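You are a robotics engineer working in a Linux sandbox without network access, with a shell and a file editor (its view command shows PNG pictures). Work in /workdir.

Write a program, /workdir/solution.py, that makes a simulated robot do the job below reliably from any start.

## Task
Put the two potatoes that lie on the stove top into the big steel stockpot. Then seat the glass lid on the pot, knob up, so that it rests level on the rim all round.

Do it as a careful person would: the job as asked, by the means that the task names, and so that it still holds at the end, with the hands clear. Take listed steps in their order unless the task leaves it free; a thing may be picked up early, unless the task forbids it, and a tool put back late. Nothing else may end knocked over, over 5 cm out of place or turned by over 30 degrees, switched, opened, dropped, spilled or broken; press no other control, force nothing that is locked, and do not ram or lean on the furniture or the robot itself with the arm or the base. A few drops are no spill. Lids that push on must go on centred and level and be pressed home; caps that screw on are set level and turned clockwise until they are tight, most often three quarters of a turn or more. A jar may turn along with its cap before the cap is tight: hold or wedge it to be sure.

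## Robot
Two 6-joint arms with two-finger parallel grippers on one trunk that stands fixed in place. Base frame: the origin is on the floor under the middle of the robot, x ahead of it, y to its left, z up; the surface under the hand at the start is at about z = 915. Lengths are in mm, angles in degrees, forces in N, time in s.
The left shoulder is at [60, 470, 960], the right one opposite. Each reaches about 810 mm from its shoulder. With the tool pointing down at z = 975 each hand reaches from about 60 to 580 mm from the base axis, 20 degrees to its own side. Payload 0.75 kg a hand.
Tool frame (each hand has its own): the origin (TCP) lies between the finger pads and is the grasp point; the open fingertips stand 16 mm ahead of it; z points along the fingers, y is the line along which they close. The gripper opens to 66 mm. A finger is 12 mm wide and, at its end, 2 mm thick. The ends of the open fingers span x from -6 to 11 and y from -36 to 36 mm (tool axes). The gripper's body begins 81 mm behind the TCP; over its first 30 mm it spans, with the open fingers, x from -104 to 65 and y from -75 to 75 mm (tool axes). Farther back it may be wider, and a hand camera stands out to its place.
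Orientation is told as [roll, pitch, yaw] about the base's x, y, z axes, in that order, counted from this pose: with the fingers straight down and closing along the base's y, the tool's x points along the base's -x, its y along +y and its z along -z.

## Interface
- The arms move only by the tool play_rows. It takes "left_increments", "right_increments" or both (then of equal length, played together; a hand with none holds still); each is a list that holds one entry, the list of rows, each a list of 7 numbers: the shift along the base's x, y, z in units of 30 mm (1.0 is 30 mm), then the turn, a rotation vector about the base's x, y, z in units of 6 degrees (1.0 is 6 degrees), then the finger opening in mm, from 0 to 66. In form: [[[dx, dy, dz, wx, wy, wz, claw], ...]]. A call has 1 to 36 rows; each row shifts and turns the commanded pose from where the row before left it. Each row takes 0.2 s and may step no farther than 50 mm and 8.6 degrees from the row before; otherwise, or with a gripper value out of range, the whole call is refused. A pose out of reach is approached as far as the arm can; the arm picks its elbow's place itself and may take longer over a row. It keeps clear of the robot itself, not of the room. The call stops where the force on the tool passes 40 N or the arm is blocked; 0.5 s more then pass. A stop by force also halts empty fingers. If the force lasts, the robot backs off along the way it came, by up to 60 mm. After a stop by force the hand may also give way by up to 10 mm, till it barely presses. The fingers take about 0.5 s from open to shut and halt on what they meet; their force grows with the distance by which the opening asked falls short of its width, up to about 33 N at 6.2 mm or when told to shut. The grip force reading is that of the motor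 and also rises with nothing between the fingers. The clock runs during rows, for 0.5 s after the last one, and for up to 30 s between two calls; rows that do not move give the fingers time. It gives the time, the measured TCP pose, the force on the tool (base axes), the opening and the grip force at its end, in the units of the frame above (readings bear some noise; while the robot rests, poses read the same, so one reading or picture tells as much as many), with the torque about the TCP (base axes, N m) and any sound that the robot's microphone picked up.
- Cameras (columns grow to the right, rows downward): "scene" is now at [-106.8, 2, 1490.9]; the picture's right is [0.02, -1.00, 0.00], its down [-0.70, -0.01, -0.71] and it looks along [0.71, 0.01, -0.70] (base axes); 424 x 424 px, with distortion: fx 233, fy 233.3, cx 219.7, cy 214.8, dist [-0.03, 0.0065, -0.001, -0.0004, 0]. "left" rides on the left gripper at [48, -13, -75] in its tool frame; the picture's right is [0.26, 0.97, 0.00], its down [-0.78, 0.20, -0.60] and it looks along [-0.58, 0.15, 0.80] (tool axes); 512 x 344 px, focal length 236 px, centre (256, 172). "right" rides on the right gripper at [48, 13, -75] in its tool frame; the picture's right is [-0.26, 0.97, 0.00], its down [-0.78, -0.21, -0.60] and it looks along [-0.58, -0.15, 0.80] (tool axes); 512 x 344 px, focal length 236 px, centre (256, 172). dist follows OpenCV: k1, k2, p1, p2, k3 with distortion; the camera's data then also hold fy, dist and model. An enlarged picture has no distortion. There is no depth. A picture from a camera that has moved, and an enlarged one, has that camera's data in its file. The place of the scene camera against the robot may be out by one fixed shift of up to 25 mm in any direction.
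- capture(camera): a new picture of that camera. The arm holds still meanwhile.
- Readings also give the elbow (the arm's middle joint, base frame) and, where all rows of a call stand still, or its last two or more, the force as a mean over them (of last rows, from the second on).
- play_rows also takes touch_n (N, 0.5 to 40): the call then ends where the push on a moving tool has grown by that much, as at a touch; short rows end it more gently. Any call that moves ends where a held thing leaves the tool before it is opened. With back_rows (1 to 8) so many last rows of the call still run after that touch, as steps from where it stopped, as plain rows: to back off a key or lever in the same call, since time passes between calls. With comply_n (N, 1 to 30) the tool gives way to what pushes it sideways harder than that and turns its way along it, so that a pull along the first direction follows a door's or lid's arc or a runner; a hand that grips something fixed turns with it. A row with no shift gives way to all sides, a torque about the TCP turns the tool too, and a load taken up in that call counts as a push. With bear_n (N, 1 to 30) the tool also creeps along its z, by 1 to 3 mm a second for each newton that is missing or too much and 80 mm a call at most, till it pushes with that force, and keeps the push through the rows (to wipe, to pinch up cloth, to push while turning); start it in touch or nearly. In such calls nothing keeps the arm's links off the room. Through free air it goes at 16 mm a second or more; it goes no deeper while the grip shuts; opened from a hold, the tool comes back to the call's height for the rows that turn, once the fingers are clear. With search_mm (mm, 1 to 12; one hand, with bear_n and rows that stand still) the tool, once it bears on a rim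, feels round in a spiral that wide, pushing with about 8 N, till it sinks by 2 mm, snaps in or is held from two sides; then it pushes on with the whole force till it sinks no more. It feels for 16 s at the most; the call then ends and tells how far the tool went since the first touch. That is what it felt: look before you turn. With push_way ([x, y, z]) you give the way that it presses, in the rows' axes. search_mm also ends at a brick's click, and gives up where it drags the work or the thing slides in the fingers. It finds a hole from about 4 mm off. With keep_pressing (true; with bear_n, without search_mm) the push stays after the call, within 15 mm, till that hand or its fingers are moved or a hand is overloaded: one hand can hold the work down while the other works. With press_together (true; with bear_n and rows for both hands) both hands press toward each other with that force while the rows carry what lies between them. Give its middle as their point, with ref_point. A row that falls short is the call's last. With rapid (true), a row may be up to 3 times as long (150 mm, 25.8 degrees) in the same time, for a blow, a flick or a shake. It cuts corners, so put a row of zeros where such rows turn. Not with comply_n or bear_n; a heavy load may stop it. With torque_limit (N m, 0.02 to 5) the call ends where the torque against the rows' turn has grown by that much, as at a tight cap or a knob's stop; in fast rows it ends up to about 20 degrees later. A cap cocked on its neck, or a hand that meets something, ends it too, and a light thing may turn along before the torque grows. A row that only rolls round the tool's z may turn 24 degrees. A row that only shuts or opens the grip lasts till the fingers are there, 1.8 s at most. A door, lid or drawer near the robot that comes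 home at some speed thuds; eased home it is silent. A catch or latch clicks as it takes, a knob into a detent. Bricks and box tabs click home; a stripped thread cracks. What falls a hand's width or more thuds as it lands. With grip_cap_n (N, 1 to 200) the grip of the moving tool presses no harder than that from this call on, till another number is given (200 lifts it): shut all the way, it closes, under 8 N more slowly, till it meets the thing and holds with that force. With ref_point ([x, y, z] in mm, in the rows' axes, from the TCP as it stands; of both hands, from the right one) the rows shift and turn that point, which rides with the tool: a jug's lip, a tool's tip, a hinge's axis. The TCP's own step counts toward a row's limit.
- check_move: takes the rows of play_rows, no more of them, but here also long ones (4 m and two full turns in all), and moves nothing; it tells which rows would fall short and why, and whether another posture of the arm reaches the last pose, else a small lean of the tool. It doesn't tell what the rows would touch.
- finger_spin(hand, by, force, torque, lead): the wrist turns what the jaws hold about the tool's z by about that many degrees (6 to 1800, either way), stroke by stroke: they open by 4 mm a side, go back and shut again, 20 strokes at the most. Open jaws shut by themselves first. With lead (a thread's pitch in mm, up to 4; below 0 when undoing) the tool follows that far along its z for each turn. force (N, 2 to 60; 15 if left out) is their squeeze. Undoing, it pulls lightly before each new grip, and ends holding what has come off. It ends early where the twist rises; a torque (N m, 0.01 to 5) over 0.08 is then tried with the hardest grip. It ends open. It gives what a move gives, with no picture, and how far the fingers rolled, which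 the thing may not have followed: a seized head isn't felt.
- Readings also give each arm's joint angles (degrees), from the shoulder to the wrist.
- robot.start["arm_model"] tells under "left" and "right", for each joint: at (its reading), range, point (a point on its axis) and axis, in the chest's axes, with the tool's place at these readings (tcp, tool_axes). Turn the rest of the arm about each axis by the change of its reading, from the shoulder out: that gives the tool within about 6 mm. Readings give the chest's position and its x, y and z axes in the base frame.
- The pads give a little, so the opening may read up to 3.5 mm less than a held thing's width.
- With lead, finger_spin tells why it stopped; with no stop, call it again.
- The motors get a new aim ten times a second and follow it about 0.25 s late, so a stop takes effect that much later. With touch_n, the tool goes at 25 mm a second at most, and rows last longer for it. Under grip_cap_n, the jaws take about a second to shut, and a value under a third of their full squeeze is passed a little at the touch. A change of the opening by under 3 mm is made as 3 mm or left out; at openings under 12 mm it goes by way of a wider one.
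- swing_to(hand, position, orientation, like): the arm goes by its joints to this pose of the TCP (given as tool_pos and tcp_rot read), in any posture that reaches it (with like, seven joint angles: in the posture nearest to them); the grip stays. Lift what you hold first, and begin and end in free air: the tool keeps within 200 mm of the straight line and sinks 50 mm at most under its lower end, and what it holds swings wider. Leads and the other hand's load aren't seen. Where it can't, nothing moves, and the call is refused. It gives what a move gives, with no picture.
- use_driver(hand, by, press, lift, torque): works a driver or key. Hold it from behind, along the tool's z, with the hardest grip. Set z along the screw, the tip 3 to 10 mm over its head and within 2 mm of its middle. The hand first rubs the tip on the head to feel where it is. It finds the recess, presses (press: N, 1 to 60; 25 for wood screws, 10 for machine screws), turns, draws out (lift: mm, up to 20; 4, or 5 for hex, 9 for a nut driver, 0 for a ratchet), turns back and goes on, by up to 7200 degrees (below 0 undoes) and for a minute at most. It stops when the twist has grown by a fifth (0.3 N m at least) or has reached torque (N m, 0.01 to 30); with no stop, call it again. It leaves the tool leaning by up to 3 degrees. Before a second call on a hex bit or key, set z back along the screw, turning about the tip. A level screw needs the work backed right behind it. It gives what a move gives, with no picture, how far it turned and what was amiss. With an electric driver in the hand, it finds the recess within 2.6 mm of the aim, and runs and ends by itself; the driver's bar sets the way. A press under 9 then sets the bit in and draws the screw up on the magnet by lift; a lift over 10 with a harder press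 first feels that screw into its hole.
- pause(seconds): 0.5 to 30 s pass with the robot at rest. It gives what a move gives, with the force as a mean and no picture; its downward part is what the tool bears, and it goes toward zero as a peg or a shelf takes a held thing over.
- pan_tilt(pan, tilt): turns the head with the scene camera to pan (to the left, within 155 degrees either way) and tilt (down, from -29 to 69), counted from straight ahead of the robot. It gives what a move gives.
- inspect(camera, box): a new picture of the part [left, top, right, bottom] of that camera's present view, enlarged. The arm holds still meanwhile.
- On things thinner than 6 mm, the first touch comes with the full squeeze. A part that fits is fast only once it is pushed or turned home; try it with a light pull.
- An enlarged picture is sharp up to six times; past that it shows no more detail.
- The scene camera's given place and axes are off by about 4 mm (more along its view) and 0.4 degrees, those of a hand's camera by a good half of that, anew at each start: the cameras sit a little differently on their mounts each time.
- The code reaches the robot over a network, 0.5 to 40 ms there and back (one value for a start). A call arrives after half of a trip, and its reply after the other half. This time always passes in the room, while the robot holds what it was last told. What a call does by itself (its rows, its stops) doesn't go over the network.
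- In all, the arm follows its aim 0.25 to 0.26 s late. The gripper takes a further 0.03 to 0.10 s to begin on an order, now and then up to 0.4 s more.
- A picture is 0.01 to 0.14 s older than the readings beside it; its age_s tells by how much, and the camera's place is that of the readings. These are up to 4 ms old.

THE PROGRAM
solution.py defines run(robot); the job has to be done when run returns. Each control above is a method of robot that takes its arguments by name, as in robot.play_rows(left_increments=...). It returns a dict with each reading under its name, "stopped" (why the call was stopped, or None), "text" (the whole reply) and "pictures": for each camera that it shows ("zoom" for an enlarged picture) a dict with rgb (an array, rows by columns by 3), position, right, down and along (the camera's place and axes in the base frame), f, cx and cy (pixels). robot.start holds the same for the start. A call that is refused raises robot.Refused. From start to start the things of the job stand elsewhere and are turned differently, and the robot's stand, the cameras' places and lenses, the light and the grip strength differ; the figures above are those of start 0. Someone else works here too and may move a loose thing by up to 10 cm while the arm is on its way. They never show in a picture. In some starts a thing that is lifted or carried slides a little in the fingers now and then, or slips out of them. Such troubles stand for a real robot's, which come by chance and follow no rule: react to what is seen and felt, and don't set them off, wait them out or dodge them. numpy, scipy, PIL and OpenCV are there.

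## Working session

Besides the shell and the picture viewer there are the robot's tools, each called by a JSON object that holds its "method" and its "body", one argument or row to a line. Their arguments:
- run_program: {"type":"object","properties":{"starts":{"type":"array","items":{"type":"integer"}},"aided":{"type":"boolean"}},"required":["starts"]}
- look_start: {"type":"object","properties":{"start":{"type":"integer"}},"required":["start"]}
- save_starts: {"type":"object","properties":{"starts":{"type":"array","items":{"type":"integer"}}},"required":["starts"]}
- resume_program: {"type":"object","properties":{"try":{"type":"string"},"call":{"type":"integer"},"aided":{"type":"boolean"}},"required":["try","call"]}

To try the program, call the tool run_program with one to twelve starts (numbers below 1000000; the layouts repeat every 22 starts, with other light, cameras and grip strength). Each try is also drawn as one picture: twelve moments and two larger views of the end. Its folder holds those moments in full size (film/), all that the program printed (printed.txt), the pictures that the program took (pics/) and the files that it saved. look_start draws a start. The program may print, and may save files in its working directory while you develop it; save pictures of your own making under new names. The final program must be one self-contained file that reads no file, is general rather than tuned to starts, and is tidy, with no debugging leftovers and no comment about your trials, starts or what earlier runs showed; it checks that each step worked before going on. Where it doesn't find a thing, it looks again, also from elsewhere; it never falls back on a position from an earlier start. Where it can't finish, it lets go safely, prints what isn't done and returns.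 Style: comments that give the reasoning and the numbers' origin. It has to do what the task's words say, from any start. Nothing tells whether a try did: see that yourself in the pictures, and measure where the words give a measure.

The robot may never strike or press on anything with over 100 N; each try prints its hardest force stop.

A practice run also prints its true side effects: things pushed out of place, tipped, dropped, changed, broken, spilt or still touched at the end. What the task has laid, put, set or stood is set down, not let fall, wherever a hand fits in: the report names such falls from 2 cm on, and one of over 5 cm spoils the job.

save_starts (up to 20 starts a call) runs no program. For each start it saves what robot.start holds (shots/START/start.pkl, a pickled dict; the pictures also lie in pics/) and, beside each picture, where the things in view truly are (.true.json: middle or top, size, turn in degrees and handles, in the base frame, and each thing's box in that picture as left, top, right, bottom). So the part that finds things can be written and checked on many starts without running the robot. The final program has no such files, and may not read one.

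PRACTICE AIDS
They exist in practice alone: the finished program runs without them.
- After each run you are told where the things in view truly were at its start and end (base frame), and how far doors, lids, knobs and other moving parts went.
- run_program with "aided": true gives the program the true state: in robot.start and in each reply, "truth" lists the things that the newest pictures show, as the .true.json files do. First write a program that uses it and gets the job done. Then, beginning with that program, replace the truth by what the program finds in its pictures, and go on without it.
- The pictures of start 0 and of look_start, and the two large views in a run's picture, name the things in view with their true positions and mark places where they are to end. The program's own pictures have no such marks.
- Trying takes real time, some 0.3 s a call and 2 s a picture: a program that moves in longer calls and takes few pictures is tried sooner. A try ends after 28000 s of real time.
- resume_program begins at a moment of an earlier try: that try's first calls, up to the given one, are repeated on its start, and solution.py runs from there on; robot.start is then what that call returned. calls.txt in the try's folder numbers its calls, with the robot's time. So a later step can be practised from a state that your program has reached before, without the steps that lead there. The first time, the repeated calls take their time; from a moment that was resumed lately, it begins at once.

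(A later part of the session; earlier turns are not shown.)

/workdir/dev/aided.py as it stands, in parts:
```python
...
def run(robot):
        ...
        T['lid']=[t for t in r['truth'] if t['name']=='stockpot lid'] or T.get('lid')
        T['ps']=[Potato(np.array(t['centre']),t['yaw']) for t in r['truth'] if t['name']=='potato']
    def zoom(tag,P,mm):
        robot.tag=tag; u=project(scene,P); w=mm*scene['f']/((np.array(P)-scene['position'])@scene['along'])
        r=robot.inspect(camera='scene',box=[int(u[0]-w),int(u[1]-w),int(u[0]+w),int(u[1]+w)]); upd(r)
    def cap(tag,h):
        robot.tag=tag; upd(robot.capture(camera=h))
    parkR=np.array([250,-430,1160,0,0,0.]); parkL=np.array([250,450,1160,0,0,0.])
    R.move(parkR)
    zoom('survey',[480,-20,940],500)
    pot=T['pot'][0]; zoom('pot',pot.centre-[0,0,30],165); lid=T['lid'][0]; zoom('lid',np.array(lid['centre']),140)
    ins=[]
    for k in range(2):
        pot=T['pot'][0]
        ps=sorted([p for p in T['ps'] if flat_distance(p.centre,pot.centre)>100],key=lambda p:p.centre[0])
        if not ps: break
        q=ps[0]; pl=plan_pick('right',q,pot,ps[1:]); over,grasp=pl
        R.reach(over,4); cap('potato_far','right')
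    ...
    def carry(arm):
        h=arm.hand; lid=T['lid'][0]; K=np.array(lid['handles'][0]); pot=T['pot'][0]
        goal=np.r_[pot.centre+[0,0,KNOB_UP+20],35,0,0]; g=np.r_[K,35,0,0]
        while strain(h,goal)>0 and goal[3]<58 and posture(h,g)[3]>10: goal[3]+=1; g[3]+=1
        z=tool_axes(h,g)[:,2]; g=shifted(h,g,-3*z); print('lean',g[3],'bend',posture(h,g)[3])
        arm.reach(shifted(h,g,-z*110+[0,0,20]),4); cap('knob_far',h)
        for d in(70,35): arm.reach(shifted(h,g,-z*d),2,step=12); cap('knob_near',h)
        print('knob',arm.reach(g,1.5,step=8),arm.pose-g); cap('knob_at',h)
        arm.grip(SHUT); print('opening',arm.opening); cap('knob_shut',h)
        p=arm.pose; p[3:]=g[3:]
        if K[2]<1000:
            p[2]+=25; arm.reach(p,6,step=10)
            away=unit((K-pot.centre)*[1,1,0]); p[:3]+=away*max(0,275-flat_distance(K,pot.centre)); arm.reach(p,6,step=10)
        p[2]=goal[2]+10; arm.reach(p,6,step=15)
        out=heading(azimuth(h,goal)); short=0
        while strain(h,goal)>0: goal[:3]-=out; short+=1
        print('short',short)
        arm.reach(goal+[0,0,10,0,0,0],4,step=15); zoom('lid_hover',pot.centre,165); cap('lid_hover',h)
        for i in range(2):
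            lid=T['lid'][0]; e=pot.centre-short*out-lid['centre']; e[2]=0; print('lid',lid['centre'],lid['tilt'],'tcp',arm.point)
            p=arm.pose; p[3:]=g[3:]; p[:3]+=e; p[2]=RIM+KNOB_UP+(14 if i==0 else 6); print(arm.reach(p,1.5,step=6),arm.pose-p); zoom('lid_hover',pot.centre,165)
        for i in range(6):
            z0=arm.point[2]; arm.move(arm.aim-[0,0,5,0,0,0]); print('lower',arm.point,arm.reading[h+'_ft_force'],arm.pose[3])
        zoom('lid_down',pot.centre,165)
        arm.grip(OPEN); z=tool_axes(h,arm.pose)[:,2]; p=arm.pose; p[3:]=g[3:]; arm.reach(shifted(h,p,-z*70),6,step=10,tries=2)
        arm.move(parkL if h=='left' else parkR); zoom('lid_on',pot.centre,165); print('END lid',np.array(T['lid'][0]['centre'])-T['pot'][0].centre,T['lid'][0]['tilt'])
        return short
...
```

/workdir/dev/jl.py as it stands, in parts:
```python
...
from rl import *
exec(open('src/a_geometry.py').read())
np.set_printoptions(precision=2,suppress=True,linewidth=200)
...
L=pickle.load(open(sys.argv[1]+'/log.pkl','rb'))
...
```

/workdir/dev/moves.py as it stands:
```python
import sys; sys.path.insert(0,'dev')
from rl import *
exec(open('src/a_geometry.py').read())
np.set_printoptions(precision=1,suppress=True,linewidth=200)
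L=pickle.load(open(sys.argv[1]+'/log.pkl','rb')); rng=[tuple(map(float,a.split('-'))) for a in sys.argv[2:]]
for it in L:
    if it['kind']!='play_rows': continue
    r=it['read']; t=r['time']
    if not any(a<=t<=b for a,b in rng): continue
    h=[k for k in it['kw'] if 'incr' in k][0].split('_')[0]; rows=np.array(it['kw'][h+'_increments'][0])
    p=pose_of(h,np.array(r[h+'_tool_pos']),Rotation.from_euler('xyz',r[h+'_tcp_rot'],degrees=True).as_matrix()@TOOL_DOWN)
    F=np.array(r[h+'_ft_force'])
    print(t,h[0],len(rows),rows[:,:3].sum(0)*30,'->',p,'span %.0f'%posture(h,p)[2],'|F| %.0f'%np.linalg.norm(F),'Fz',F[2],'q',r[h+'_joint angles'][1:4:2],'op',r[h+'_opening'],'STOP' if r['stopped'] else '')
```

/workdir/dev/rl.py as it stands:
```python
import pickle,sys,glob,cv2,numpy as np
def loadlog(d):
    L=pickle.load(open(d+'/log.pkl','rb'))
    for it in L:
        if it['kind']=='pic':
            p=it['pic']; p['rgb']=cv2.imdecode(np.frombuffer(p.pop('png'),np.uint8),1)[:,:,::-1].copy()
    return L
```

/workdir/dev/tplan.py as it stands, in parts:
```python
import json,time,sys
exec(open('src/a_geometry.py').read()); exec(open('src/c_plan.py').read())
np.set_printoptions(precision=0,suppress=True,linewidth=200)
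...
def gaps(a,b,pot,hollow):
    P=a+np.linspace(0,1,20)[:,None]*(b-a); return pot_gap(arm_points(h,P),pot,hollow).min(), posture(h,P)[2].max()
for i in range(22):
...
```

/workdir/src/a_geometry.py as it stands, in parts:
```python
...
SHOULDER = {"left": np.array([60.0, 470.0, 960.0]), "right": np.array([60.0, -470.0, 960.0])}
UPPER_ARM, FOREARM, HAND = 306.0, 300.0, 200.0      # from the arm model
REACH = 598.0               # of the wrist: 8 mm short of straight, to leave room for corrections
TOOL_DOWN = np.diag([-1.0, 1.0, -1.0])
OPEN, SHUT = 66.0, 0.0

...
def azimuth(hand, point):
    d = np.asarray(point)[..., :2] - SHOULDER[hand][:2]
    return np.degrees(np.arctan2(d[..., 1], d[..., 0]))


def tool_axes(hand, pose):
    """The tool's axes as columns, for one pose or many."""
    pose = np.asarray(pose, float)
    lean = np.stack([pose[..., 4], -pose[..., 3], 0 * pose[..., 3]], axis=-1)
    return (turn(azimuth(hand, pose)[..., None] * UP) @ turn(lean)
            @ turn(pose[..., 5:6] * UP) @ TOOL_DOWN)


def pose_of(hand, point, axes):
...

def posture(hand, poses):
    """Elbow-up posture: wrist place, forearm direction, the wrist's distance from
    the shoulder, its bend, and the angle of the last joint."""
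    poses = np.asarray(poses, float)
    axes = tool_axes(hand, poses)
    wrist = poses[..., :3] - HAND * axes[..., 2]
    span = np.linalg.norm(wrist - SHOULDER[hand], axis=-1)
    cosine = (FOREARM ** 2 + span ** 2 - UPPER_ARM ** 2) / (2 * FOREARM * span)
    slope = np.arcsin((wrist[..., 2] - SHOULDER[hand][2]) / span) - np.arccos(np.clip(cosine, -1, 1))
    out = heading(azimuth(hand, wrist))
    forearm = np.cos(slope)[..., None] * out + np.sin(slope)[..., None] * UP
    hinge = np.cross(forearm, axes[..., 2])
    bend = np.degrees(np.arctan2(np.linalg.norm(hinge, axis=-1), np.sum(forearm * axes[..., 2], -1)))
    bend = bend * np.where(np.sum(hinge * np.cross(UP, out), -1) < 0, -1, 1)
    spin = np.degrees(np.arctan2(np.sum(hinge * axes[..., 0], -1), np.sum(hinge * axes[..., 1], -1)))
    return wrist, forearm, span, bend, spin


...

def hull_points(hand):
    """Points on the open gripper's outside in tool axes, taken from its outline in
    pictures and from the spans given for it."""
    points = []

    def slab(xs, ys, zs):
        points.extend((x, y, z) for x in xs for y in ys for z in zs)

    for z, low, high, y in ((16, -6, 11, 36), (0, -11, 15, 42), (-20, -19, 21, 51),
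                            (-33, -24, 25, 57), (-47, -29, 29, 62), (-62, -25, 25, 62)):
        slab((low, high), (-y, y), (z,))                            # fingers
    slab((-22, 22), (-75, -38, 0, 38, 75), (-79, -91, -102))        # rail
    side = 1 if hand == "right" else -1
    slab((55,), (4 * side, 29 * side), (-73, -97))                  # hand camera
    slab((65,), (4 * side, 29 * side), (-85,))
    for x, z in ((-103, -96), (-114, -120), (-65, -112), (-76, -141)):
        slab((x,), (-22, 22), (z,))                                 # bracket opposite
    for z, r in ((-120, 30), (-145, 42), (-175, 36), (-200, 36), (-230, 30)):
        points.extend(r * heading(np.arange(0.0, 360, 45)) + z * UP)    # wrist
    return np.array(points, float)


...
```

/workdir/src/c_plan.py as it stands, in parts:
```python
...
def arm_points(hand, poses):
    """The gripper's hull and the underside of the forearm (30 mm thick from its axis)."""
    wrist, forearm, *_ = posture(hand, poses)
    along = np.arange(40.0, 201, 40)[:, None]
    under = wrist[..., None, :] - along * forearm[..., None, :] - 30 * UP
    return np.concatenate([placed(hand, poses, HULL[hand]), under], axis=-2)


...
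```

```bash
cd /workdir
python3 - <<'E'
s=open('src/a_geometry.py').read()
a=s.index('def posture'); b=s.index('def hull_points')
s=s[:a]+'''def wrist_of(hand, poses):
    return np.asarray(poses)[..., :3] - HAND * tool_axes(hand, poses)[..., 2]


def span_of(hand, poses):
    return np.linalg.norm(wrist_of(hand, poses) - SHOULDER[hand], axis=-1)


def euler(order, *angles):
    return Rotation.from_euler(order, np.stack(angles, axis=-1), degrees=True).as_matrix()


def joints_of(hand, poses):
    """Waist, shoulder, elbow, forearm roll, wrist bend and tool spin for the poses,
    elbow up, with the signs of the right arm's readings."""
    wrist, span = wrist_of(hand, poses), span_of(hand, poses)
    rise = np.arcsin((wrist[..., 2] - SHOULDER[hand][2]) / span)

    def corner(side, opposite):
        return np.arccos(np.clip((side ** 2 + span ** 2 - opposite ** 2) / (2 * side * span), -1, 1))

    waist = azimuth(hand, wrist)
    shoulder = np.degrees(np.arctan2(UPPER_ARM[2], UPPER_ARM[0]) - rise - corner(UPPER_LENGTH, FOREARM))
    dip = np.degrees(corner(FOREARM, UPPER_LENGTH) - rise)
    rest = np.swapaxes(euler("ZY", waist, dip), -1, -2) @ tool_axes(hand, poses) @ HAND_TO_TOOL.T
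    # Of the wrist's two solutions, the one with the forearm rolled by under 90 degrees.
    sign = np.where(rest[..., 2, 0] > 0, -1.0, 1.0)
    roll = np.arctan2(sign * rest[..., 1, 0], -sign * rest[..., 2, 0])
    bend = sign * np.arccos(np.clip(rest[..., 0, 0], -1, 1))
    spin = np.arctan2(sign * rest[..., 0, 1], sign * rest[..., 0, 2])
    return np.stack([waist, shoulder, 90 + dip - shoulder, *np.degrees([roll, bend, spin])], axis=-1)


def tool_at(hand, joints):
    """The TCP and the tool's axes at these joint angles."""
    waist, shoulder, elbow, roll, bend, spin = np.moveaxis(joints, -1, 0)
    forearm = euler("ZY", waist, shoulder + elbow - 90)
    axes = forearm @ euler("XYX", roll, bend, spin) @ HAND_TO_TOOL
    point = SHOULDER[hand] + euler("ZY", waist, shoulder) @ UPPER_ARM + FOREARM * forearm[..., 0]
    return point + HAND * axes[..., 2], axes


def strain(hand, poses):
    """0 for poses that the arm takes at ease, else how far (mm or degrees) they are
    beyond that. A nearly straight wrist is avoided, as the forearm would spin there."""
    joints = joints_of(hand, poses)
    bend, spin = joints[..., 4], joints[..., 5]
    return np.maximum.reduce([span_of(hand, poses) - REACH, 7 - bend, bend - 120,
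                              np.abs(spin) - 155, 0 * bend])


'''+s[b:]
s=s.replace('''UPPER_ARM, FOREARM, HAND = 306.0, 300.0, 200.0      # from the arm model
REACH = 598.0               # of the wrist: 8 mm short of straight, to leave room for corrections
TOOL_DOWN = np.diag([-1.0, 1.0, -1.0])
''','''UPPER_ARM, FOREARM, HAND = np.array([60.0, 0.0, 300.0]), 300.0, 200.0   # from the arm model
UPPER_LENGTH = np.linalg.norm(UPPER_ARM)
# The wrist stays 20 mm short of the straight arm's 606: beyond that, the joints'
# friction alone reads as nearly the 40 N at which the robot stops.
REACH = 586.0
TOOL_DOWN = np.diag([-1.0, 1.0, -1.0])
HAND_TO_TOOL = np.array([[0.0, 0.0, 1.0], [0.0, 1.0, 0.0], [-1.0, 0.0, 0.0]])
''')
open('src/a_geometry.py','w').write(s)
s=open('src/c_plan.py').read()
s=s.replace('''    wrist, forearm, *_ = posture(hand, poses)
''','''    wrist, joints = wrist_of(hand, poses), joints_of(hand, poses)
    forearm = euler("ZY", joints[..., 0], joints[..., 1] + joints[..., 2] - 90)[..., 0]
''')
open('src/c_plan.py','w').write(s)
for f in('dev/tplan.py','dev/moves.py'):
    s=open(f).read().replace('posture(h,P)[2]','span_of(h,P)').replace('posture(h,p)[2]','span_of(h,p)'); open(f,'w').write(s)
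s=open('dev/aided.py').read().replace('posture(h,g)[3]>10','joints_of(h,g)[4]>8').replace('posture(h,g)[3]','joints_of(h,g)[4]').replace('    R.move(parkR)\n    zoom','    R.park(); L.park()\n    zoom')
s=s.replace("z0=arm.point[2]; arm.move(arm.aim-[0,0,5,0,0,0]);","p[2]-=3; arm.move(p);")
open('dev/aided.py','w').write(s)
E
cat > src/d_motion.py <<'E'


# -------------------------------------------------------------------- motion
PARK = {"left": np.array([250.0, 430.0, 1170.0, 0, 0, 0]),
        "right": np.array([250.0, -400.0, 1170.0, 0, 0, 0])}


def friction_lead(hand, points):
    """By how much each joint's command must lead for it to slide, [toward smaller,
    toward larger] angles, as measured in free air. The shoulder's friction grows with
    the weight it lifts, so with the hand's distance: 3 degrees, or 35 mm, at full reach."""
    radius = np.linalg.norm(points[..., :2] - SHOULDER[hand][:2], axis=-1)
    lead = np.tile([[-0.1, 0.0, -0.9, 0.0, -0.2, 0.0], [0.1, 0.0, 0.2, 0.0, 0.3, 0.0]], (len(points), 1, 1))
    lead[:, 0, 1] = -0.005 * np.maximum(radius - 120, 0)
    return lead


class Arm:
    """One arm. Its joints stick until their command leads them by a degree or so, so
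    each is told its wanted angle plus that lead, which is learnt anew at every move."""

    def __init__(self, robot, hand):
        self.robot, self.hand = robot, hand
        self.reading = robot.start
        self.claw = OPEN
        self.aim_at(self.pose)

    def aim_at(self, pose):
        """Take note of a command that was set by other means than rows."""
        self.aim = joints_of(self.hand, pose)
        self.learnt = np.zeros((2, 6))

    @property
    def point(self):
        return np.array(self.reading[f"{self.hand}_tool_pos"])

    @property
    def axes(self):
        return euler("xyz", *self.reading[f"{self.hand}_tcp_rot"]) @ TOOL_DOWN

    @property
    def pose(self):
        return pose_of(self.hand, self.point, self.axes)

    @property
    def joints(self):
        angles = np.delete(self.reading[f"{self.hand}_joint angles"], 2)
        return angles * ([-1, 1, 1, -1, 1, -1] if self.hand == "left" else 1)

    @property
    def opening(self):
        return self.reading[f"{self.hand}_opening"]

    def park(self):
        """Swing out of the head camera's way. The command is then known exactly."""
        pose = PARK[self.hand]
        angles = Rotation.from_matrix(tool_axes(self.hand, pose) @ TOOL_DOWN).as_euler("xyz", degrees=True)
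        self.reading = self.robot.swing_to(hand=self.hand, position=pose[:3].tolist(),
                                           orientation=angles.tolist(),
                                           like=self.reading[f"{self.hand}_joint angles"])
        self.aim_at(self.pose if self.reading["stopped"] else pose)

    def play(self, aims):
        """Command these joint angles, one set a row. False if the robot stopped."""
        points, axes = tool_at(self.hand, np.vstack([self.aim, aims]))
        turns = Rotation.from_matrix(axes[1:] @ np.swapaxes(axes[:-1], 1, 2)).as_rotvec(degrees=True)
        rows = []
        for shift, twist in zip(np.diff(points, axis=0), turns):
            parts = int(max(np.linalg.norm(shift) / 45, np.linalg.norm(twist) / 8)) + 1
            rows += [[*(shift / 30 / parts).tolist(), *(twist / 6 / parts).tolist(), self.claw]] * parts
        for first in range(0, len(rows), 36):
            self.reading = self.robot.play_rows(**{f"{self.hand}_increments": [rows[first:first + 36]]})
            if self.reading["stopped"]:
                self.aim_at(self.pose)
                return False
        self.aim = aims[-1]
        return True

    def move(self, pose, step=22.0):
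        """Go to the pose once, setting off and arriving gently. step: mean mm a row."""
        start, before = self.pose, self.joints
        change = pose - start
        swing = abs(azimuth(self.hand, pose) - azimuth(self.hand, start)) + np.linalg.norm(change[3:])
        count = int(np.ceil(max(np.linalg.norm(change[:3]) / step, swing / 4.0, 1)))
        ease = (1 - np.cos(np.pi * np.arange(1, count + 1) / count)) / 2
        path = start + ease[:, None] * change
        wanted, friction = joints_of(self.hand, path), friction_lead(self.hand, path[:, :3])

        each = np.arange(6)
        aim, at, way = self.aim.copy(), before.copy(), np.full(6, -1)
        aims = []
        for angles, lead in zip(wanted, friction):
            going = np.abs(angles - at) > 0.09      # less is within the readings' grain
            way[going] = (angles > at)[going]
            at[going] = angles[going]
            aim = np.where(going, angles + (lead + self.learnt)[way, each], aim)
            aims.append(aim)
        if not self.play(np.array(aims)):
            return False

        # A joint that is still stuck gets a little more than it misses.
        asked = way >= 0
        stuck = np.abs(self.joints - before) < 0.12
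        learnt = self.aim - self.joints - friction[-1, way, each] + 0.1 * stuck * (2 * way - 1)
        self.learnt[way[asked], each[asked]] = np.clip(learnt, -3, 3)[asked]
        return True

    def reach(self, pose, within=2.0, step=22.0, tries=6):
        """Move until the TCP reads within so many mm of the pose; False if it doesn't."""
        for _ in range(tries):
            if self.move(pose, step) and np.linalg.norm(pose[:3] - self.point) <= within:
                return True
        return False

    def grip(self, opening):
        self.claw = opening
        self.play(np.array([self.aim] * 2))
E
cat > dev/t.py <<'E'
exec(open('src/a_geometry.py').read())
rng=np.random.default_rng(0)
P=np.array([450,-200,1000,20,0,0])+rng.normal(size=(5,6))*[50,50,50,15,10,50]
q=joints_of('right',P); p,A=tool_at('right',q); print(np.abs(p-P[:,:3]).max(),np.abs(A-tool_axes('right',P)).max())
R=euler('xyz',38.4,30.7,-25.7)@TOOL_DOWN; print(joints_of('right',pose_of('right',np.array([379.1,-173.2,1123.8]),R)),[24.0,1.9,88,46.4,77.7,55.3])
R=euler('xyz',0.5,-44,-31)@TOOL_DOWN; print(joints_of('left',pose_of('left',np.array([369.6,284.7,973.3]),R)),[31.4,-18.7,137.9,-2.7,16.9,2.8])
E
python3 dev/t.py; python3 dev/tplan.py | grep -E "^(1|3|6|12|16|21) |NO"; cat src/a_geometry.py src/c_plan.py src/d_motion.py dev/aided.py dev/logtail.py > solution.py
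```

```text
3.410605131648481e-13 5.551115123125783e-16
[23.99536152  1.77117095 88.1199825  46.35426658 77.66627415 55.36522677] [24.0, 1.9, 88, 46.4, 77.7, 55.3]
[-31.28987821 -18.84277128 137.9947549    2.41825605  16.86436993
  -2.52290871] [31.4, -18.7, 137.9, -2.7, 16.9, 2.8]
1 pick [945.  16.  20.  62.] gap 69 span 583 | drop [ 36.  26. 961.  51.  -2.  17.] [ -6.  -2. 137.  14.   0.   0.] gap 3 span 585 fall 12 sep 0 pg 0 0.8s
1 pick [943.  14.  -4. -16.] gap 37 span 492 | drop [ 20.   2. 961.  42.  -4.  13.] [ 10.  -6. 135.  20.   0.   0.] gap 1 span 586 fall 14 sep 30 pg -14 1.6s
3 pick [943.  -0.   0.  52.] gap 98 span 523 | drop [ 41.  22. 959.  50.  -4.  18.] [-12.  -5. 142.  12.   0.   0.] gap 5 span 586 fall 12 sep 0 pg 0 0.9s
3 NO DROP
6 pick [945.  24.   9.  33.] gap 82 span 576 | drop [ 43.  25. 961.  49.  -5.  15.] [-15.  -6. 136.  12.   0.   0.] gap 9 span 586 fall 11 sep 0 pg 0 0.8s
6 pick [943.   3.  -4. -55.] gap 33 span 572 | drop [ -2.  47. 960.  44.  15. -34.] [ 13. -14. 137.  15.   0.   0.] gap 3 span 586 fall 12 sep 52 pg -6 1.6s
12 pick [943.   5.  19.  75.] gap 35 span 573 | drop [ 27.  41. 951.  40.   9.  -4.] [-10.   1. 143.  14.   0.   0.] gap 19 span 582 fall 4 sep 0 pg 0 0.9s
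12 pick [943.  -0.   0.  70.] gap 70 span 522 | drop [ 48. -11. 959.  35. -18.  35.] [-10.   4. 136.  13.   0.   0.] gap 12 span 584 fall 12 sep 59 pg -3 1.7s
16 pick [945.  18.  10.  45.] gap 36 span 572 | drop [ 46.  19. 956.  42. -12.   9.] [ -1. -13. 141.  14.   0.   0.] gap 19 span 585 fall 6 sep 0 pg 0 0.8s
16 pick [943.  11. -10. -43.] gap 38 span 514 | drop [  0.  50. 959.  40.  18. -46.] [ 15. -17. 135.  15.   0.   0.] gap 11 span 580 fall 12 sep 57 pg -4 1.6s
21 pick [945.  30.  41.  47.] gap 27 span 579 | drop [ 29.  37. 953.  30.   0.  -3.] [ -9.  -2. 146.   4.   0.   0.] gap 21 span 580 fall 2 sep 0 pg 0 0.8s
21 pick [943.   3.   6. -75.] gap 35 span 555 | drop [ 34. -29. 958.  14. -28.  12.] [ -1.   8. 137.  11.   0.   0.] gap 14 span 578 fall 10 sep 68 pg 1 1.6s
```

```bash
cd /workdir && ls -la . src dev runs
```

```text
.:
total 64
drwxr-xr-x  8 agent agent  4096 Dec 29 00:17 .
drwxr-xr-x 22 root  root   4096 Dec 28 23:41 ..
drwxr-xr-x  2 agent agent  4096 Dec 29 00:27 dev
drwxr-xr-x  2 agent agent  4096 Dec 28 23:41 pics
drwxr-xr-x 14 agent agent  4096 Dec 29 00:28 runs
drwxr-xr-x 42 agent agent  4096 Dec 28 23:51 shots
-rw-r--r--  1 agent agent 26264 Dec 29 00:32 solution.py
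drwxr-xr-x  2 agent agent  4096 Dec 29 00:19 src
drwxr-xr-x  3 agent agent  4096 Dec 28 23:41 start0

dev:
total 6220
drwxr-xr-x 2 agent agent    4096 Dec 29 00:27 .
drwxr-xr-x 8 agent agent    4096 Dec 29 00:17 ..
-rw-r--r-- 1 agent agent    5269 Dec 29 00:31 aided.py
-rw-r--r-- 1 agent agent     591 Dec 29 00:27 exp1.py
-rw-r--r-- 1 agent agent    2658 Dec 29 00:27 jl.py
-rw-r--r-- 1 agent agent     803 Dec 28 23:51 lay.py
-rw-r--r-- 1 agent agent    2836 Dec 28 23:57 lib0.py
-rw-r--r-- 1 agent agent    1333 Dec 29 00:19 logtail.py
-rw-r--r-- 1 agent agent 3152383 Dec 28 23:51 m0.png
-rw-r--r-- 1 agent agent 3132293 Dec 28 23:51 m12.png
-rw-r--r-- 1 agent agent     881 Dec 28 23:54 mont.py
-rw-r--r-- 1 agent agent     860 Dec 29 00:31 moves.py
-rw-r--r-- 1 agent agent     826 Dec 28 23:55 ov.py
-rw-r--r-- 1 agent agent     262 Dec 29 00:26 rl.py
-rw-r--r-- 1 agent agent     554 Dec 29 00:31 t.py
-rw-r--r-- 1 agent agent    1439 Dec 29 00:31 tplan.py
-rw-r--r-- 1 agent agent   19435 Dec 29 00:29 v.png

runs:
total 56
drwxr-xr-x 14 agent agent 4096 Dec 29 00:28 .
drwxr-xr-x  8 agent agent 4096 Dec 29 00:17 ..
drwxr-xr-x  3 agent agent 4096 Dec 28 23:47 002_start1
drwxr-xr-x  4 agent agent 4096 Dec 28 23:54 004_start0
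drwxr-xr-x  4 agent agent 4096 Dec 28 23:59 005_start0
drwxr-xr-x  4 agent agent 4096 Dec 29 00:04 006_start0
drwxr-xr-x  4 agent agent 4096 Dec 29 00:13 007_start0
drwxr-xr-x  4 agent agent 4096 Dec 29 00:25 008_start3
drwxr-xr-x  4 agent agent 4096 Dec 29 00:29 009_start1
drwxr-xr-x  4 agent agent 4096 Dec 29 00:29 009_start2
drwxr-xr-x  4 agent agent 4096 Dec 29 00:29 009_start4
drwxr-xr-x  4 agent agent 4096 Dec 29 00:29 009_start6
drwxr-xr-x  4 agent agent 4096 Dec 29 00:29 009_start7
drwxr-xr-x  4 agent agent 4096 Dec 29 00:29 009_start9

src:
total 32
drwxr-xr-x 2 agent agent 4096 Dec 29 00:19 .
drwxr-xr-x 8 agent agent 4096 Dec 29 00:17 ..
-rw-r--r-- 1 agent agent 7174 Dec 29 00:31 a_geometry.py
-rw-r--r-- 1 agent agent 7278 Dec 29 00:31 c_plan.py
-rw-r--r-- 1 agent agent 5210 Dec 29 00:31 d_motion.py
```

```bash
cd /workdir && cat src/a_geometry.py src/c_plan.py
```

```text
"""Put two potatoes into the stockpot and seat the glass lid on it.

The head camera finds the things and later judges the lid against the pot, since
both then lie in one picture and the camera's own error cancels. The hand cameras
guide each grasp, since they see the thing against the fingers and the arm's
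error cancels. Lengths are in mm, angles in degrees, places in the base frame.
"""
from dataclasses import dataclass

import cv2
import numpy as np
from scipy import ndimage
from scipy.optimize import least_squares
from scipy.spatial.transform import Rotation

# ---------------------------------------------------------------- the things
TOP = 915.0                 # stove top
POT_R, POT_INNER_R = 105.0, 101.0
RIM = TOP + 125.0
POT_FLOOR = TOP + 4.0
HANDLE_R, HANDLE_Z, HANDLE_HALF = 145.0, TOP + 113.0, 42.0
LID_R = 109.0               # flat underneath: nothing centres it but the hand
KNOB_UP = 43.0              # middle of the knob's disc over the lid's underside
KNOB_R = 21.0
POTATO = np.array([42.0, 28.3, 25.5])       # half length, width and height
POTATO_Z = TOP + 24.0
CEILING = 1375.0            # underside of the microwave over the stove

# ----------------------------------------------------------------- the robot
UP = np.array([0.0, 0.0, 1.0])
SHOULDER = {"left": np.array([60.0, 470.0, 960.0]), "right": np.array([60.0, -470.0, 960.0])}
UPPER_ARM, FOREARM, HAND = np.array([60.0, 0.0, 300.0]), 300.0, 200.0   # from the arm model
UPPER_LENGTH = np.linalg.norm(UPPER_ARM)
# The wrist stays 20 mm short of the straight arm's 606: beyond that, the joints'
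# friction alone reads as nearly the 40 N at which the robot stops.
REACH = 586.0
TOOL_DOWN = np.diag([-1.0, 1.0, -1.0])
HAND_TO_TOOL = np.array([[0.0, 0.0, 1.0], [0.0, 1.0, 0.0], [-1.0, 0.0, 0.0]])
OPEN, SHUT = 66.0, 0.0


def unit(v):
    return v / np.linalg.norm(v, axis=-1, keepdims=True)


def heading(degrees):
    a = np.radians(degrees)
    return np.stack([np.cos(a), np.sin(a), np.zeros_like(a)], axis=-1)


def turn(rotvec):
    return Rotation.from_rotvec(rotvec, degrees=True).as_matrix()


def flat_distance(a, b):
    return float(np.hypot(a[0] - b[0], a[1] - b[1]))


# A pose is [x, y, z, out, side, roll]: the TCP, then the tool's lean from straight
# down (outward and sideways) and its roll, all counted from the upright plane through
# shoulder and TCP. Blending such poses never winds the wrist the long way round.
def azimuth(hand, point):
    d = np.asarray(point)[..., :2] - SHOULDER[hand][:2]
    return np.degrees(np.arctan2(d[..., 1], d[..., 0]))


def tool_axes(hand, pose):
    """The tool's axes as columns, for one pose or many."""
    pose = np.asarray(pose, float)
    lean = np.stack([pose[..., 4], -pose[..., 3], 0 * pose[..., 3]], axis=-1)
    return (turn(azimuth(hand, pose)[..., None] * UP) @ turn(lean)
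            @ turn(pose[..., 5:6] * UP) @ TOOL_DOWN)


def pose_of(hand, point, axes):
    own = turn(-azimuth(hand, point) * UP) @ axes @ TOOL_DOWN
    pivot = np.cross(UP, own[:, 2])
    sine = np.linalg.norm(pivot)
    lean = pivot * np.degrees(np.arctan2(sine, own[2, 2])) / max(sine, 1e-9)
    rest = turn(-lean) @ own
    return np.r_[point, -lean[1], lean[0], np.degrees(np.arctan2(rest[1, 0], rest[0, 0]))]


def shifted(hand, pose, shift):
    """The pose moved without turning the tool."""
    return pose_of(hand, pose[:3] + shift, tool_axes(hand, pose))


def wrist_of(hand, poses):
    return np.asarray(poses)[..., :3] - HAND * tool_axes(hand, poses)[..., 2]


def span_of(hand, poses):
    return np.linalg.norm(wrist_of(hand, poses) - SHOULDER[hand], axis=-1)


def euler(order, *angles):
    return Rotation.from_euler(order, np.stack(angles, axis=-1), degrees=True).as_matrix()


def joints_of(hand, poses):
    """Waist, shoulder, elbow, forearm roll, wrist bend and tool spin for the poses,
    elbow up, with the signs of the right arm's readings."""
    wrist, span = wrist_of(hand, poses), span_of(hand, poses)
    rise = np.arcsin((wrist[..., 2] - SHOULDER[hand][2]) / span)

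    def corner(side, opposite):
        return np.arccos(np.clip((side ** 2 + span ** 2 - opposite ** 2) / (2 * side * span), -1, 1))

    waist = azimuth(hand, wrist)
    shoulder = np.degrees(np.arctan2(UPPER_ARM[2], UPPER_ARM[0]) - rise - corner(UPPER_LENGTH, FOREARM))
    dip = np.degrees(corner(FOREARM, UPPER_LENGTH) - rise)
    rest = np.swapaxes(euler("ZY", waist, dip), -1, -2) @ tool_axes(hand, poses) @ HAND_TO_TOOL.T
    # Of the wrist's two solutions, the one with the forearm rolled by under 90 degrees.
    sign = np.where(rest[..., 2, 0] > 0, -1.0, 1.0)
    roll = np.arctan2(sign * rest[..., 1, 0], -sign * rest[..., 2, 0])
    bend = sign * np.arccos(np.clip(rest[..., 0, 0], -1, 1))
    spin = np.arctan2(sign * rest[..., 0, 1], sign * rest[..., 0, 2])
    return np.stack([waist, shoulder, 90 + dip - shoulder, *np.degrees([roll, bend, spin])], axis=-1)


def tool_at(hand, joints):
    """The TCP and the tool's axes at these joint angles."""
    waist, shoulder, elbow, roll, bend, spin = np.moveaxis(joints, -1, 0)
    forearm = euler("ZY", waist, shoulder + elbow - 90)
    axes = forearm @ euler("XYX", roll, bend, spin) @ HAND_TO_TOOL
    point = SHOULDER[hand] + euler("ZY", waist, shoulder) @ UPPER_ARM + FOREARM * forearm[..., 0]
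    return point + HAND * axes[..., 2], axes


def strain(hand, poses):
    """0 for poses that the arm takes at ease, else how far (mm or degrees) they are
    beyond that. A nearly straight wrist is avoided, as the forearm would spin there."""
    joints = joints_of(hand, poses)
    bend, spin = joints[..., 4], joints[..., 5]
    return np.maximum.reduce([span_of(hand, poses) - REACH, 7 - bend, bend - 120,
                              np.abs(spin) - 155, 0 * bend])


def hull_points(hand):
    """Points on the open gripper's outside in tool axes, taken from its outline in
    pictures and from the spans given for it."""
    points = []

    def slab(xs, ys, zs):
        points.extend((x, y, z) for x in xs for y in ys for z in zs)

    for z, low, high, y in ((16, -6, 11, 36), (0, -11, 15, 42), (-20, -19, 21, 51),
                            (-33, -24, 25, 57), (-47, -29, 29, 62), (-62, -25, 25, 62)):
        slab((low, high), (-y, y), (z,))                            # fingers
    slab((-22, 22), (-75, -38, 0, 38, 75), (-79, -91, -102))        # rail
    side = 1 if hand == "right" else -1
    slab((55,), (4 * side, 29 * side), (-73, -97))                  # hand camera
    slab((65,), (4 * side, 29 * side), (-85,))
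    for x, z in ((-103, -96), (-114, -120), (-65, -112), (-76, -141)):
        slab((x,), (-22, 22), (z,))                                 # bracket opposite
    for z, r in ((-120, 30), (-145, 42), (-175, 36), (-200, 36), (-230, 30)):
        points.extend(r * heading(np.arange(0.0, 360, 45)) + z * UP)    # wrist
    return np.array(points, float)


HULL = {hand: hull_points(hand) for hand in SHOULDER}


def placed(hand, poses, points):
    """Points given in tool axes, for each of the poses, in the base frame."""
    poses = np.asarray(poses, float)
    return poses[..., None, :3] + points @ np.swapaxes(tool_axes(hand, poses), -1, -2)


# ------------------------------------------------------------------ planning
@dataclass
class Pot:
    centre: np.ndarray      # of the rim
    yaw: float              # of the line through both handles


@dataclass
class Potato:
    centre: np.ndarray
    yaw: float              # of the long axis

    def axes(self):
        return turn(self.yaw * UP)

    def skin(self):
        """Points on its surface, from its centre."""
        ways = np.array([w for w in np.ndindex(3, 3, 3) if w != (1, 1, 1)]) - 1.0
        return (unit(ways) * POTATO) @ self.axes().T


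def box_gap(*beyond):
    """Distance from a box, given by how far a point lies beyond each pair of its faces."""
    beyond = np.array(beyond)
    return np.linalg.norm(np.maximum(beyond, 0), axis=0) + np.minimum(beyond.max(axis=0), 0)


def pot_gap(points, pot, hollow):
    d = (points - pot.centre) @ turn(pot.yaw * UP)
    r = np.hypot(d[..., 0], d[..., 1])
    if hollow:              # all round the opening counts as solid, the handles with it
        return box_gap(POT_INNER_R - r, d[..., 2])
    handles = box_gap(np.abs(d[..., 0]) - HANDLE_R, np.abs(d[..., 1]) - HANDLE_HALF,
                      np.abs(points[..., 2] - HANDLE_Z) - 8)
    return np.minimum(box_gap(r - POT_R, d[..., 2]), handles)


def potato_gap(points, potato):
    d = (points - potato.centre) @ potato.axes()
    size = np.linalg.norm(d / POTATO, axis=-1) + 1e-9
    return np.linalg.norm(d, axis=-1) * (1 - 1 / size)


def arm_points(hand, poses):
    """The gripper's hull and the underside of the forearm (30 mm thick from its axis)."""
    wrist, joints = wrist_of(hand, poses), joints_of(hand, poses)
    forearm = euler("ZY", joints[..., 0], joints[..., 1] + joints[..., 2] - 90)[..., 0]
    along = np.arange(40.0, 201, 40)[:, None]
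    under = wrist[..., None, :] - along * forearm[..., None, :] - 30 * UP
    return np.concatenate([placed(hand, poses, HULL[hand]), under], axis=-2)


def crowding(gap, wanted):
    """Cost of a gap: nothing from the wanted one on, rising ever faster below it."""
    return np.maximum(wanted - gap, 0) ** 2 / wanted


CARRY_Z = RIM + 70.0        # TCP height at which a held potato clears the rim by over 25 mm


def plan_pick(hand, potato, pot, others):
    """The grasp across the potato's width with most room round it: (pose over it, grasp
    pose), or None. The tool leans as far as reach and the neighbours ask."""
    grasps, overs, effort = [], [], []
    for flip in (0, 180):
        for pitch in range(-50, 51, 5):
            for bank in range(-20, 21, 5):
                axes = (turn((potato.yaw + flip) * UP) @ turn([bank, 0, 0])
                        @ turn([0, pitch, 0]) @ TOOL_DOWN)
                # The pads reach about 12 mm past the potato's middle, unless that
                # would bring a fingertip within 8 mm of the stove.
                point = potato.centre - 4 * axes[:, 2]
                lowest = point[2] + (HULL[hand][:12] @ axes[2]).min()
                point = point + max(0.0, TOP + 8 - lowest) * UP
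                grasp = pose_of(hand, point, axes)
                for slant in (1.0, 0.5):
                    way = UP + slant * (axes[:, 2] / axes[2, 2] - UP)
                    grasps.append(grasp)
                    overs.append(pose_of(hand, point + way * (CARRY_Z - point[2]), axes))
                    effort.append(0.004 * pitch ** 2 + 0.03 * bank ** 2
                                  + 0.0003 * grasp[5] ** 2 + (slant < 1))
    grasps, overs = np.array(grasps), np.array(overs)
    paths = grasps[:, None] + np.linspace(0, 1, 8)[:, None] * (overs - grasps)[:, None]
    flat = paths.reshape(-1, 6)
    points = arm_points(hand, flat)
    gap = pot_gap(points, pot, hollow=False).min(axis=-1)
    for other in others:    # a potato only rolls when brushed, so it may come closer
        gap = np.minimum(gap, potato_gap(points, other).min(axis=-1) + 12)
    gap = gap.reshape(len(paths), -1).min(axis=1)
    beyond = strain(hand, flat).reshape(len(paths), -1).max(axis=1)
    beyond[np.abs(overs[:, 5] - grasps[:, 5]) > 90] = 99
    best = np.argmin(np.array(effort) + 1.5 * crowding(gap, 35) + 30 * beyond)
    if beyond[best] > 3 or gap[best] < 3:
        return None
    return overs[best], grasps[best]


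def plan_drop(hand, load, pot, inside, first):
    """The way into the pot: (pose over the rim, pose that lays the potato down), or None.
    load: the held potato's skin in tool axes. inside: potatoes that lie there already.
    The first potato goes to one side, to leave room for the second."""
    steps = np.linspace(0, 1, 9)[:, None]
    out = heading(azimuth(hand, pot.centre))
    across = np.cross(UP, out)

    def build(v):
        low = np.column_stack([pot.centre + v[:, :1] * out + v[:, 1:2] * across, v[:, 2:5]])
        sole = (load @ np.swapaxes(tool_axes(hand, low), -1, -2))[..., 2].min(axis=-1)
        low[:, 2] = POT_FLOOR - sole + np.abs(v[:, 5])
        high = low.copy()
        high[:, :2] += (v[:, 6:7] * out + v[:, 7:8] * across)[:, :2]
        high[:, 2] = RIM + 25 - sole
        high[:, 3] += v[:, 8]
        return high, low

    def judge(v):
        high, low = build(v)
        flat = (low[:, None] + steps * (high - low)[:, None]).reshape(-1, 6)
        body, held = arm_points(hand, flat), placed(hand, flat, load)
        gap = np.minimum(pot_gap(body, pot, True).min(axis=-1), pot_gap(held, pot, True).min(axis=-1) + 8)
        gap = gap.reshape(len(v), -1).min(axis=1)
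        beyond = strain(hand, flat).reshape(len(v), -1).max(axis=1)
        end = placed(hand, low, np.vstack([load, HULL[hand][:20]]))
        # How far the potato's middle sinks once it is let go: kept well under 2 cm.
        fall = end[:, :len(load), 2].mean(axis=1) - POT_FLOOR - POTATO[2]
        cost = (2 * crowding(gap, 22) + 30 * beyond + 0.15 * fall + 2 * np.maximum(fall - 12, 0)
                + 0.001 * v[:, 2] ** 2 + 0.002 * v[:, 3] ** 2 + 0.0003 * v[:, 4] ** 2
                + 0.0005 * (v[:, 6] ** 2 + v[:, 7] ** 2) + 0.002 * v[:, 8] ** 2
                + crowding(end[:, len(load):, 2].min(axis=1) - POT_FLOOR, 6))
        for potato in inside:
            cost += 0.3 * crowding(potato_gap(end, potato).min(axis=1), 10)
            cost += crowding(np.linalg.norm(end[:, :len(load), :2].mean(axis=1) - potato.centre[:2], axis=1), 65)
        if first:
            cost += 0.5 * crowding(np.hypot(v[:, 0], v[:, 1]), 60)
        return cost, gap, beyond

    # Cross-entropy search: draw many ways, then draw again round the best of them.
    rng = np.random.default_rng(0)
    results = []
    for side in (-35.0, 0.0, 35.0):
        mean = np.array([15, side, 20, side / 3, 0, 4, 0, 0, 0])
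        spread = np.array([30, 20, 15, 10, 40, 4, 25, 15, 8.0])
        for _ in range(18):
            draws = mean + spread * rng.standard_normal((120, 9))
            draws[0] = mean
            elite = draws[np.argsort(judge(draws)[0])[:16]]
            mean, spread = elite.mean(axis=0), 0.4 * spread + 0.65 * elite.std(axis=0)
        results.append(elite[0])
    results = np.array(results)
    cost, gap, beyond = judge(results)
    best = np.argmin(cost)
    if beyond[best] > 3 or gap[best] < 0:
        return None
    high, low = build(results)
    return high[best], low[best]
```

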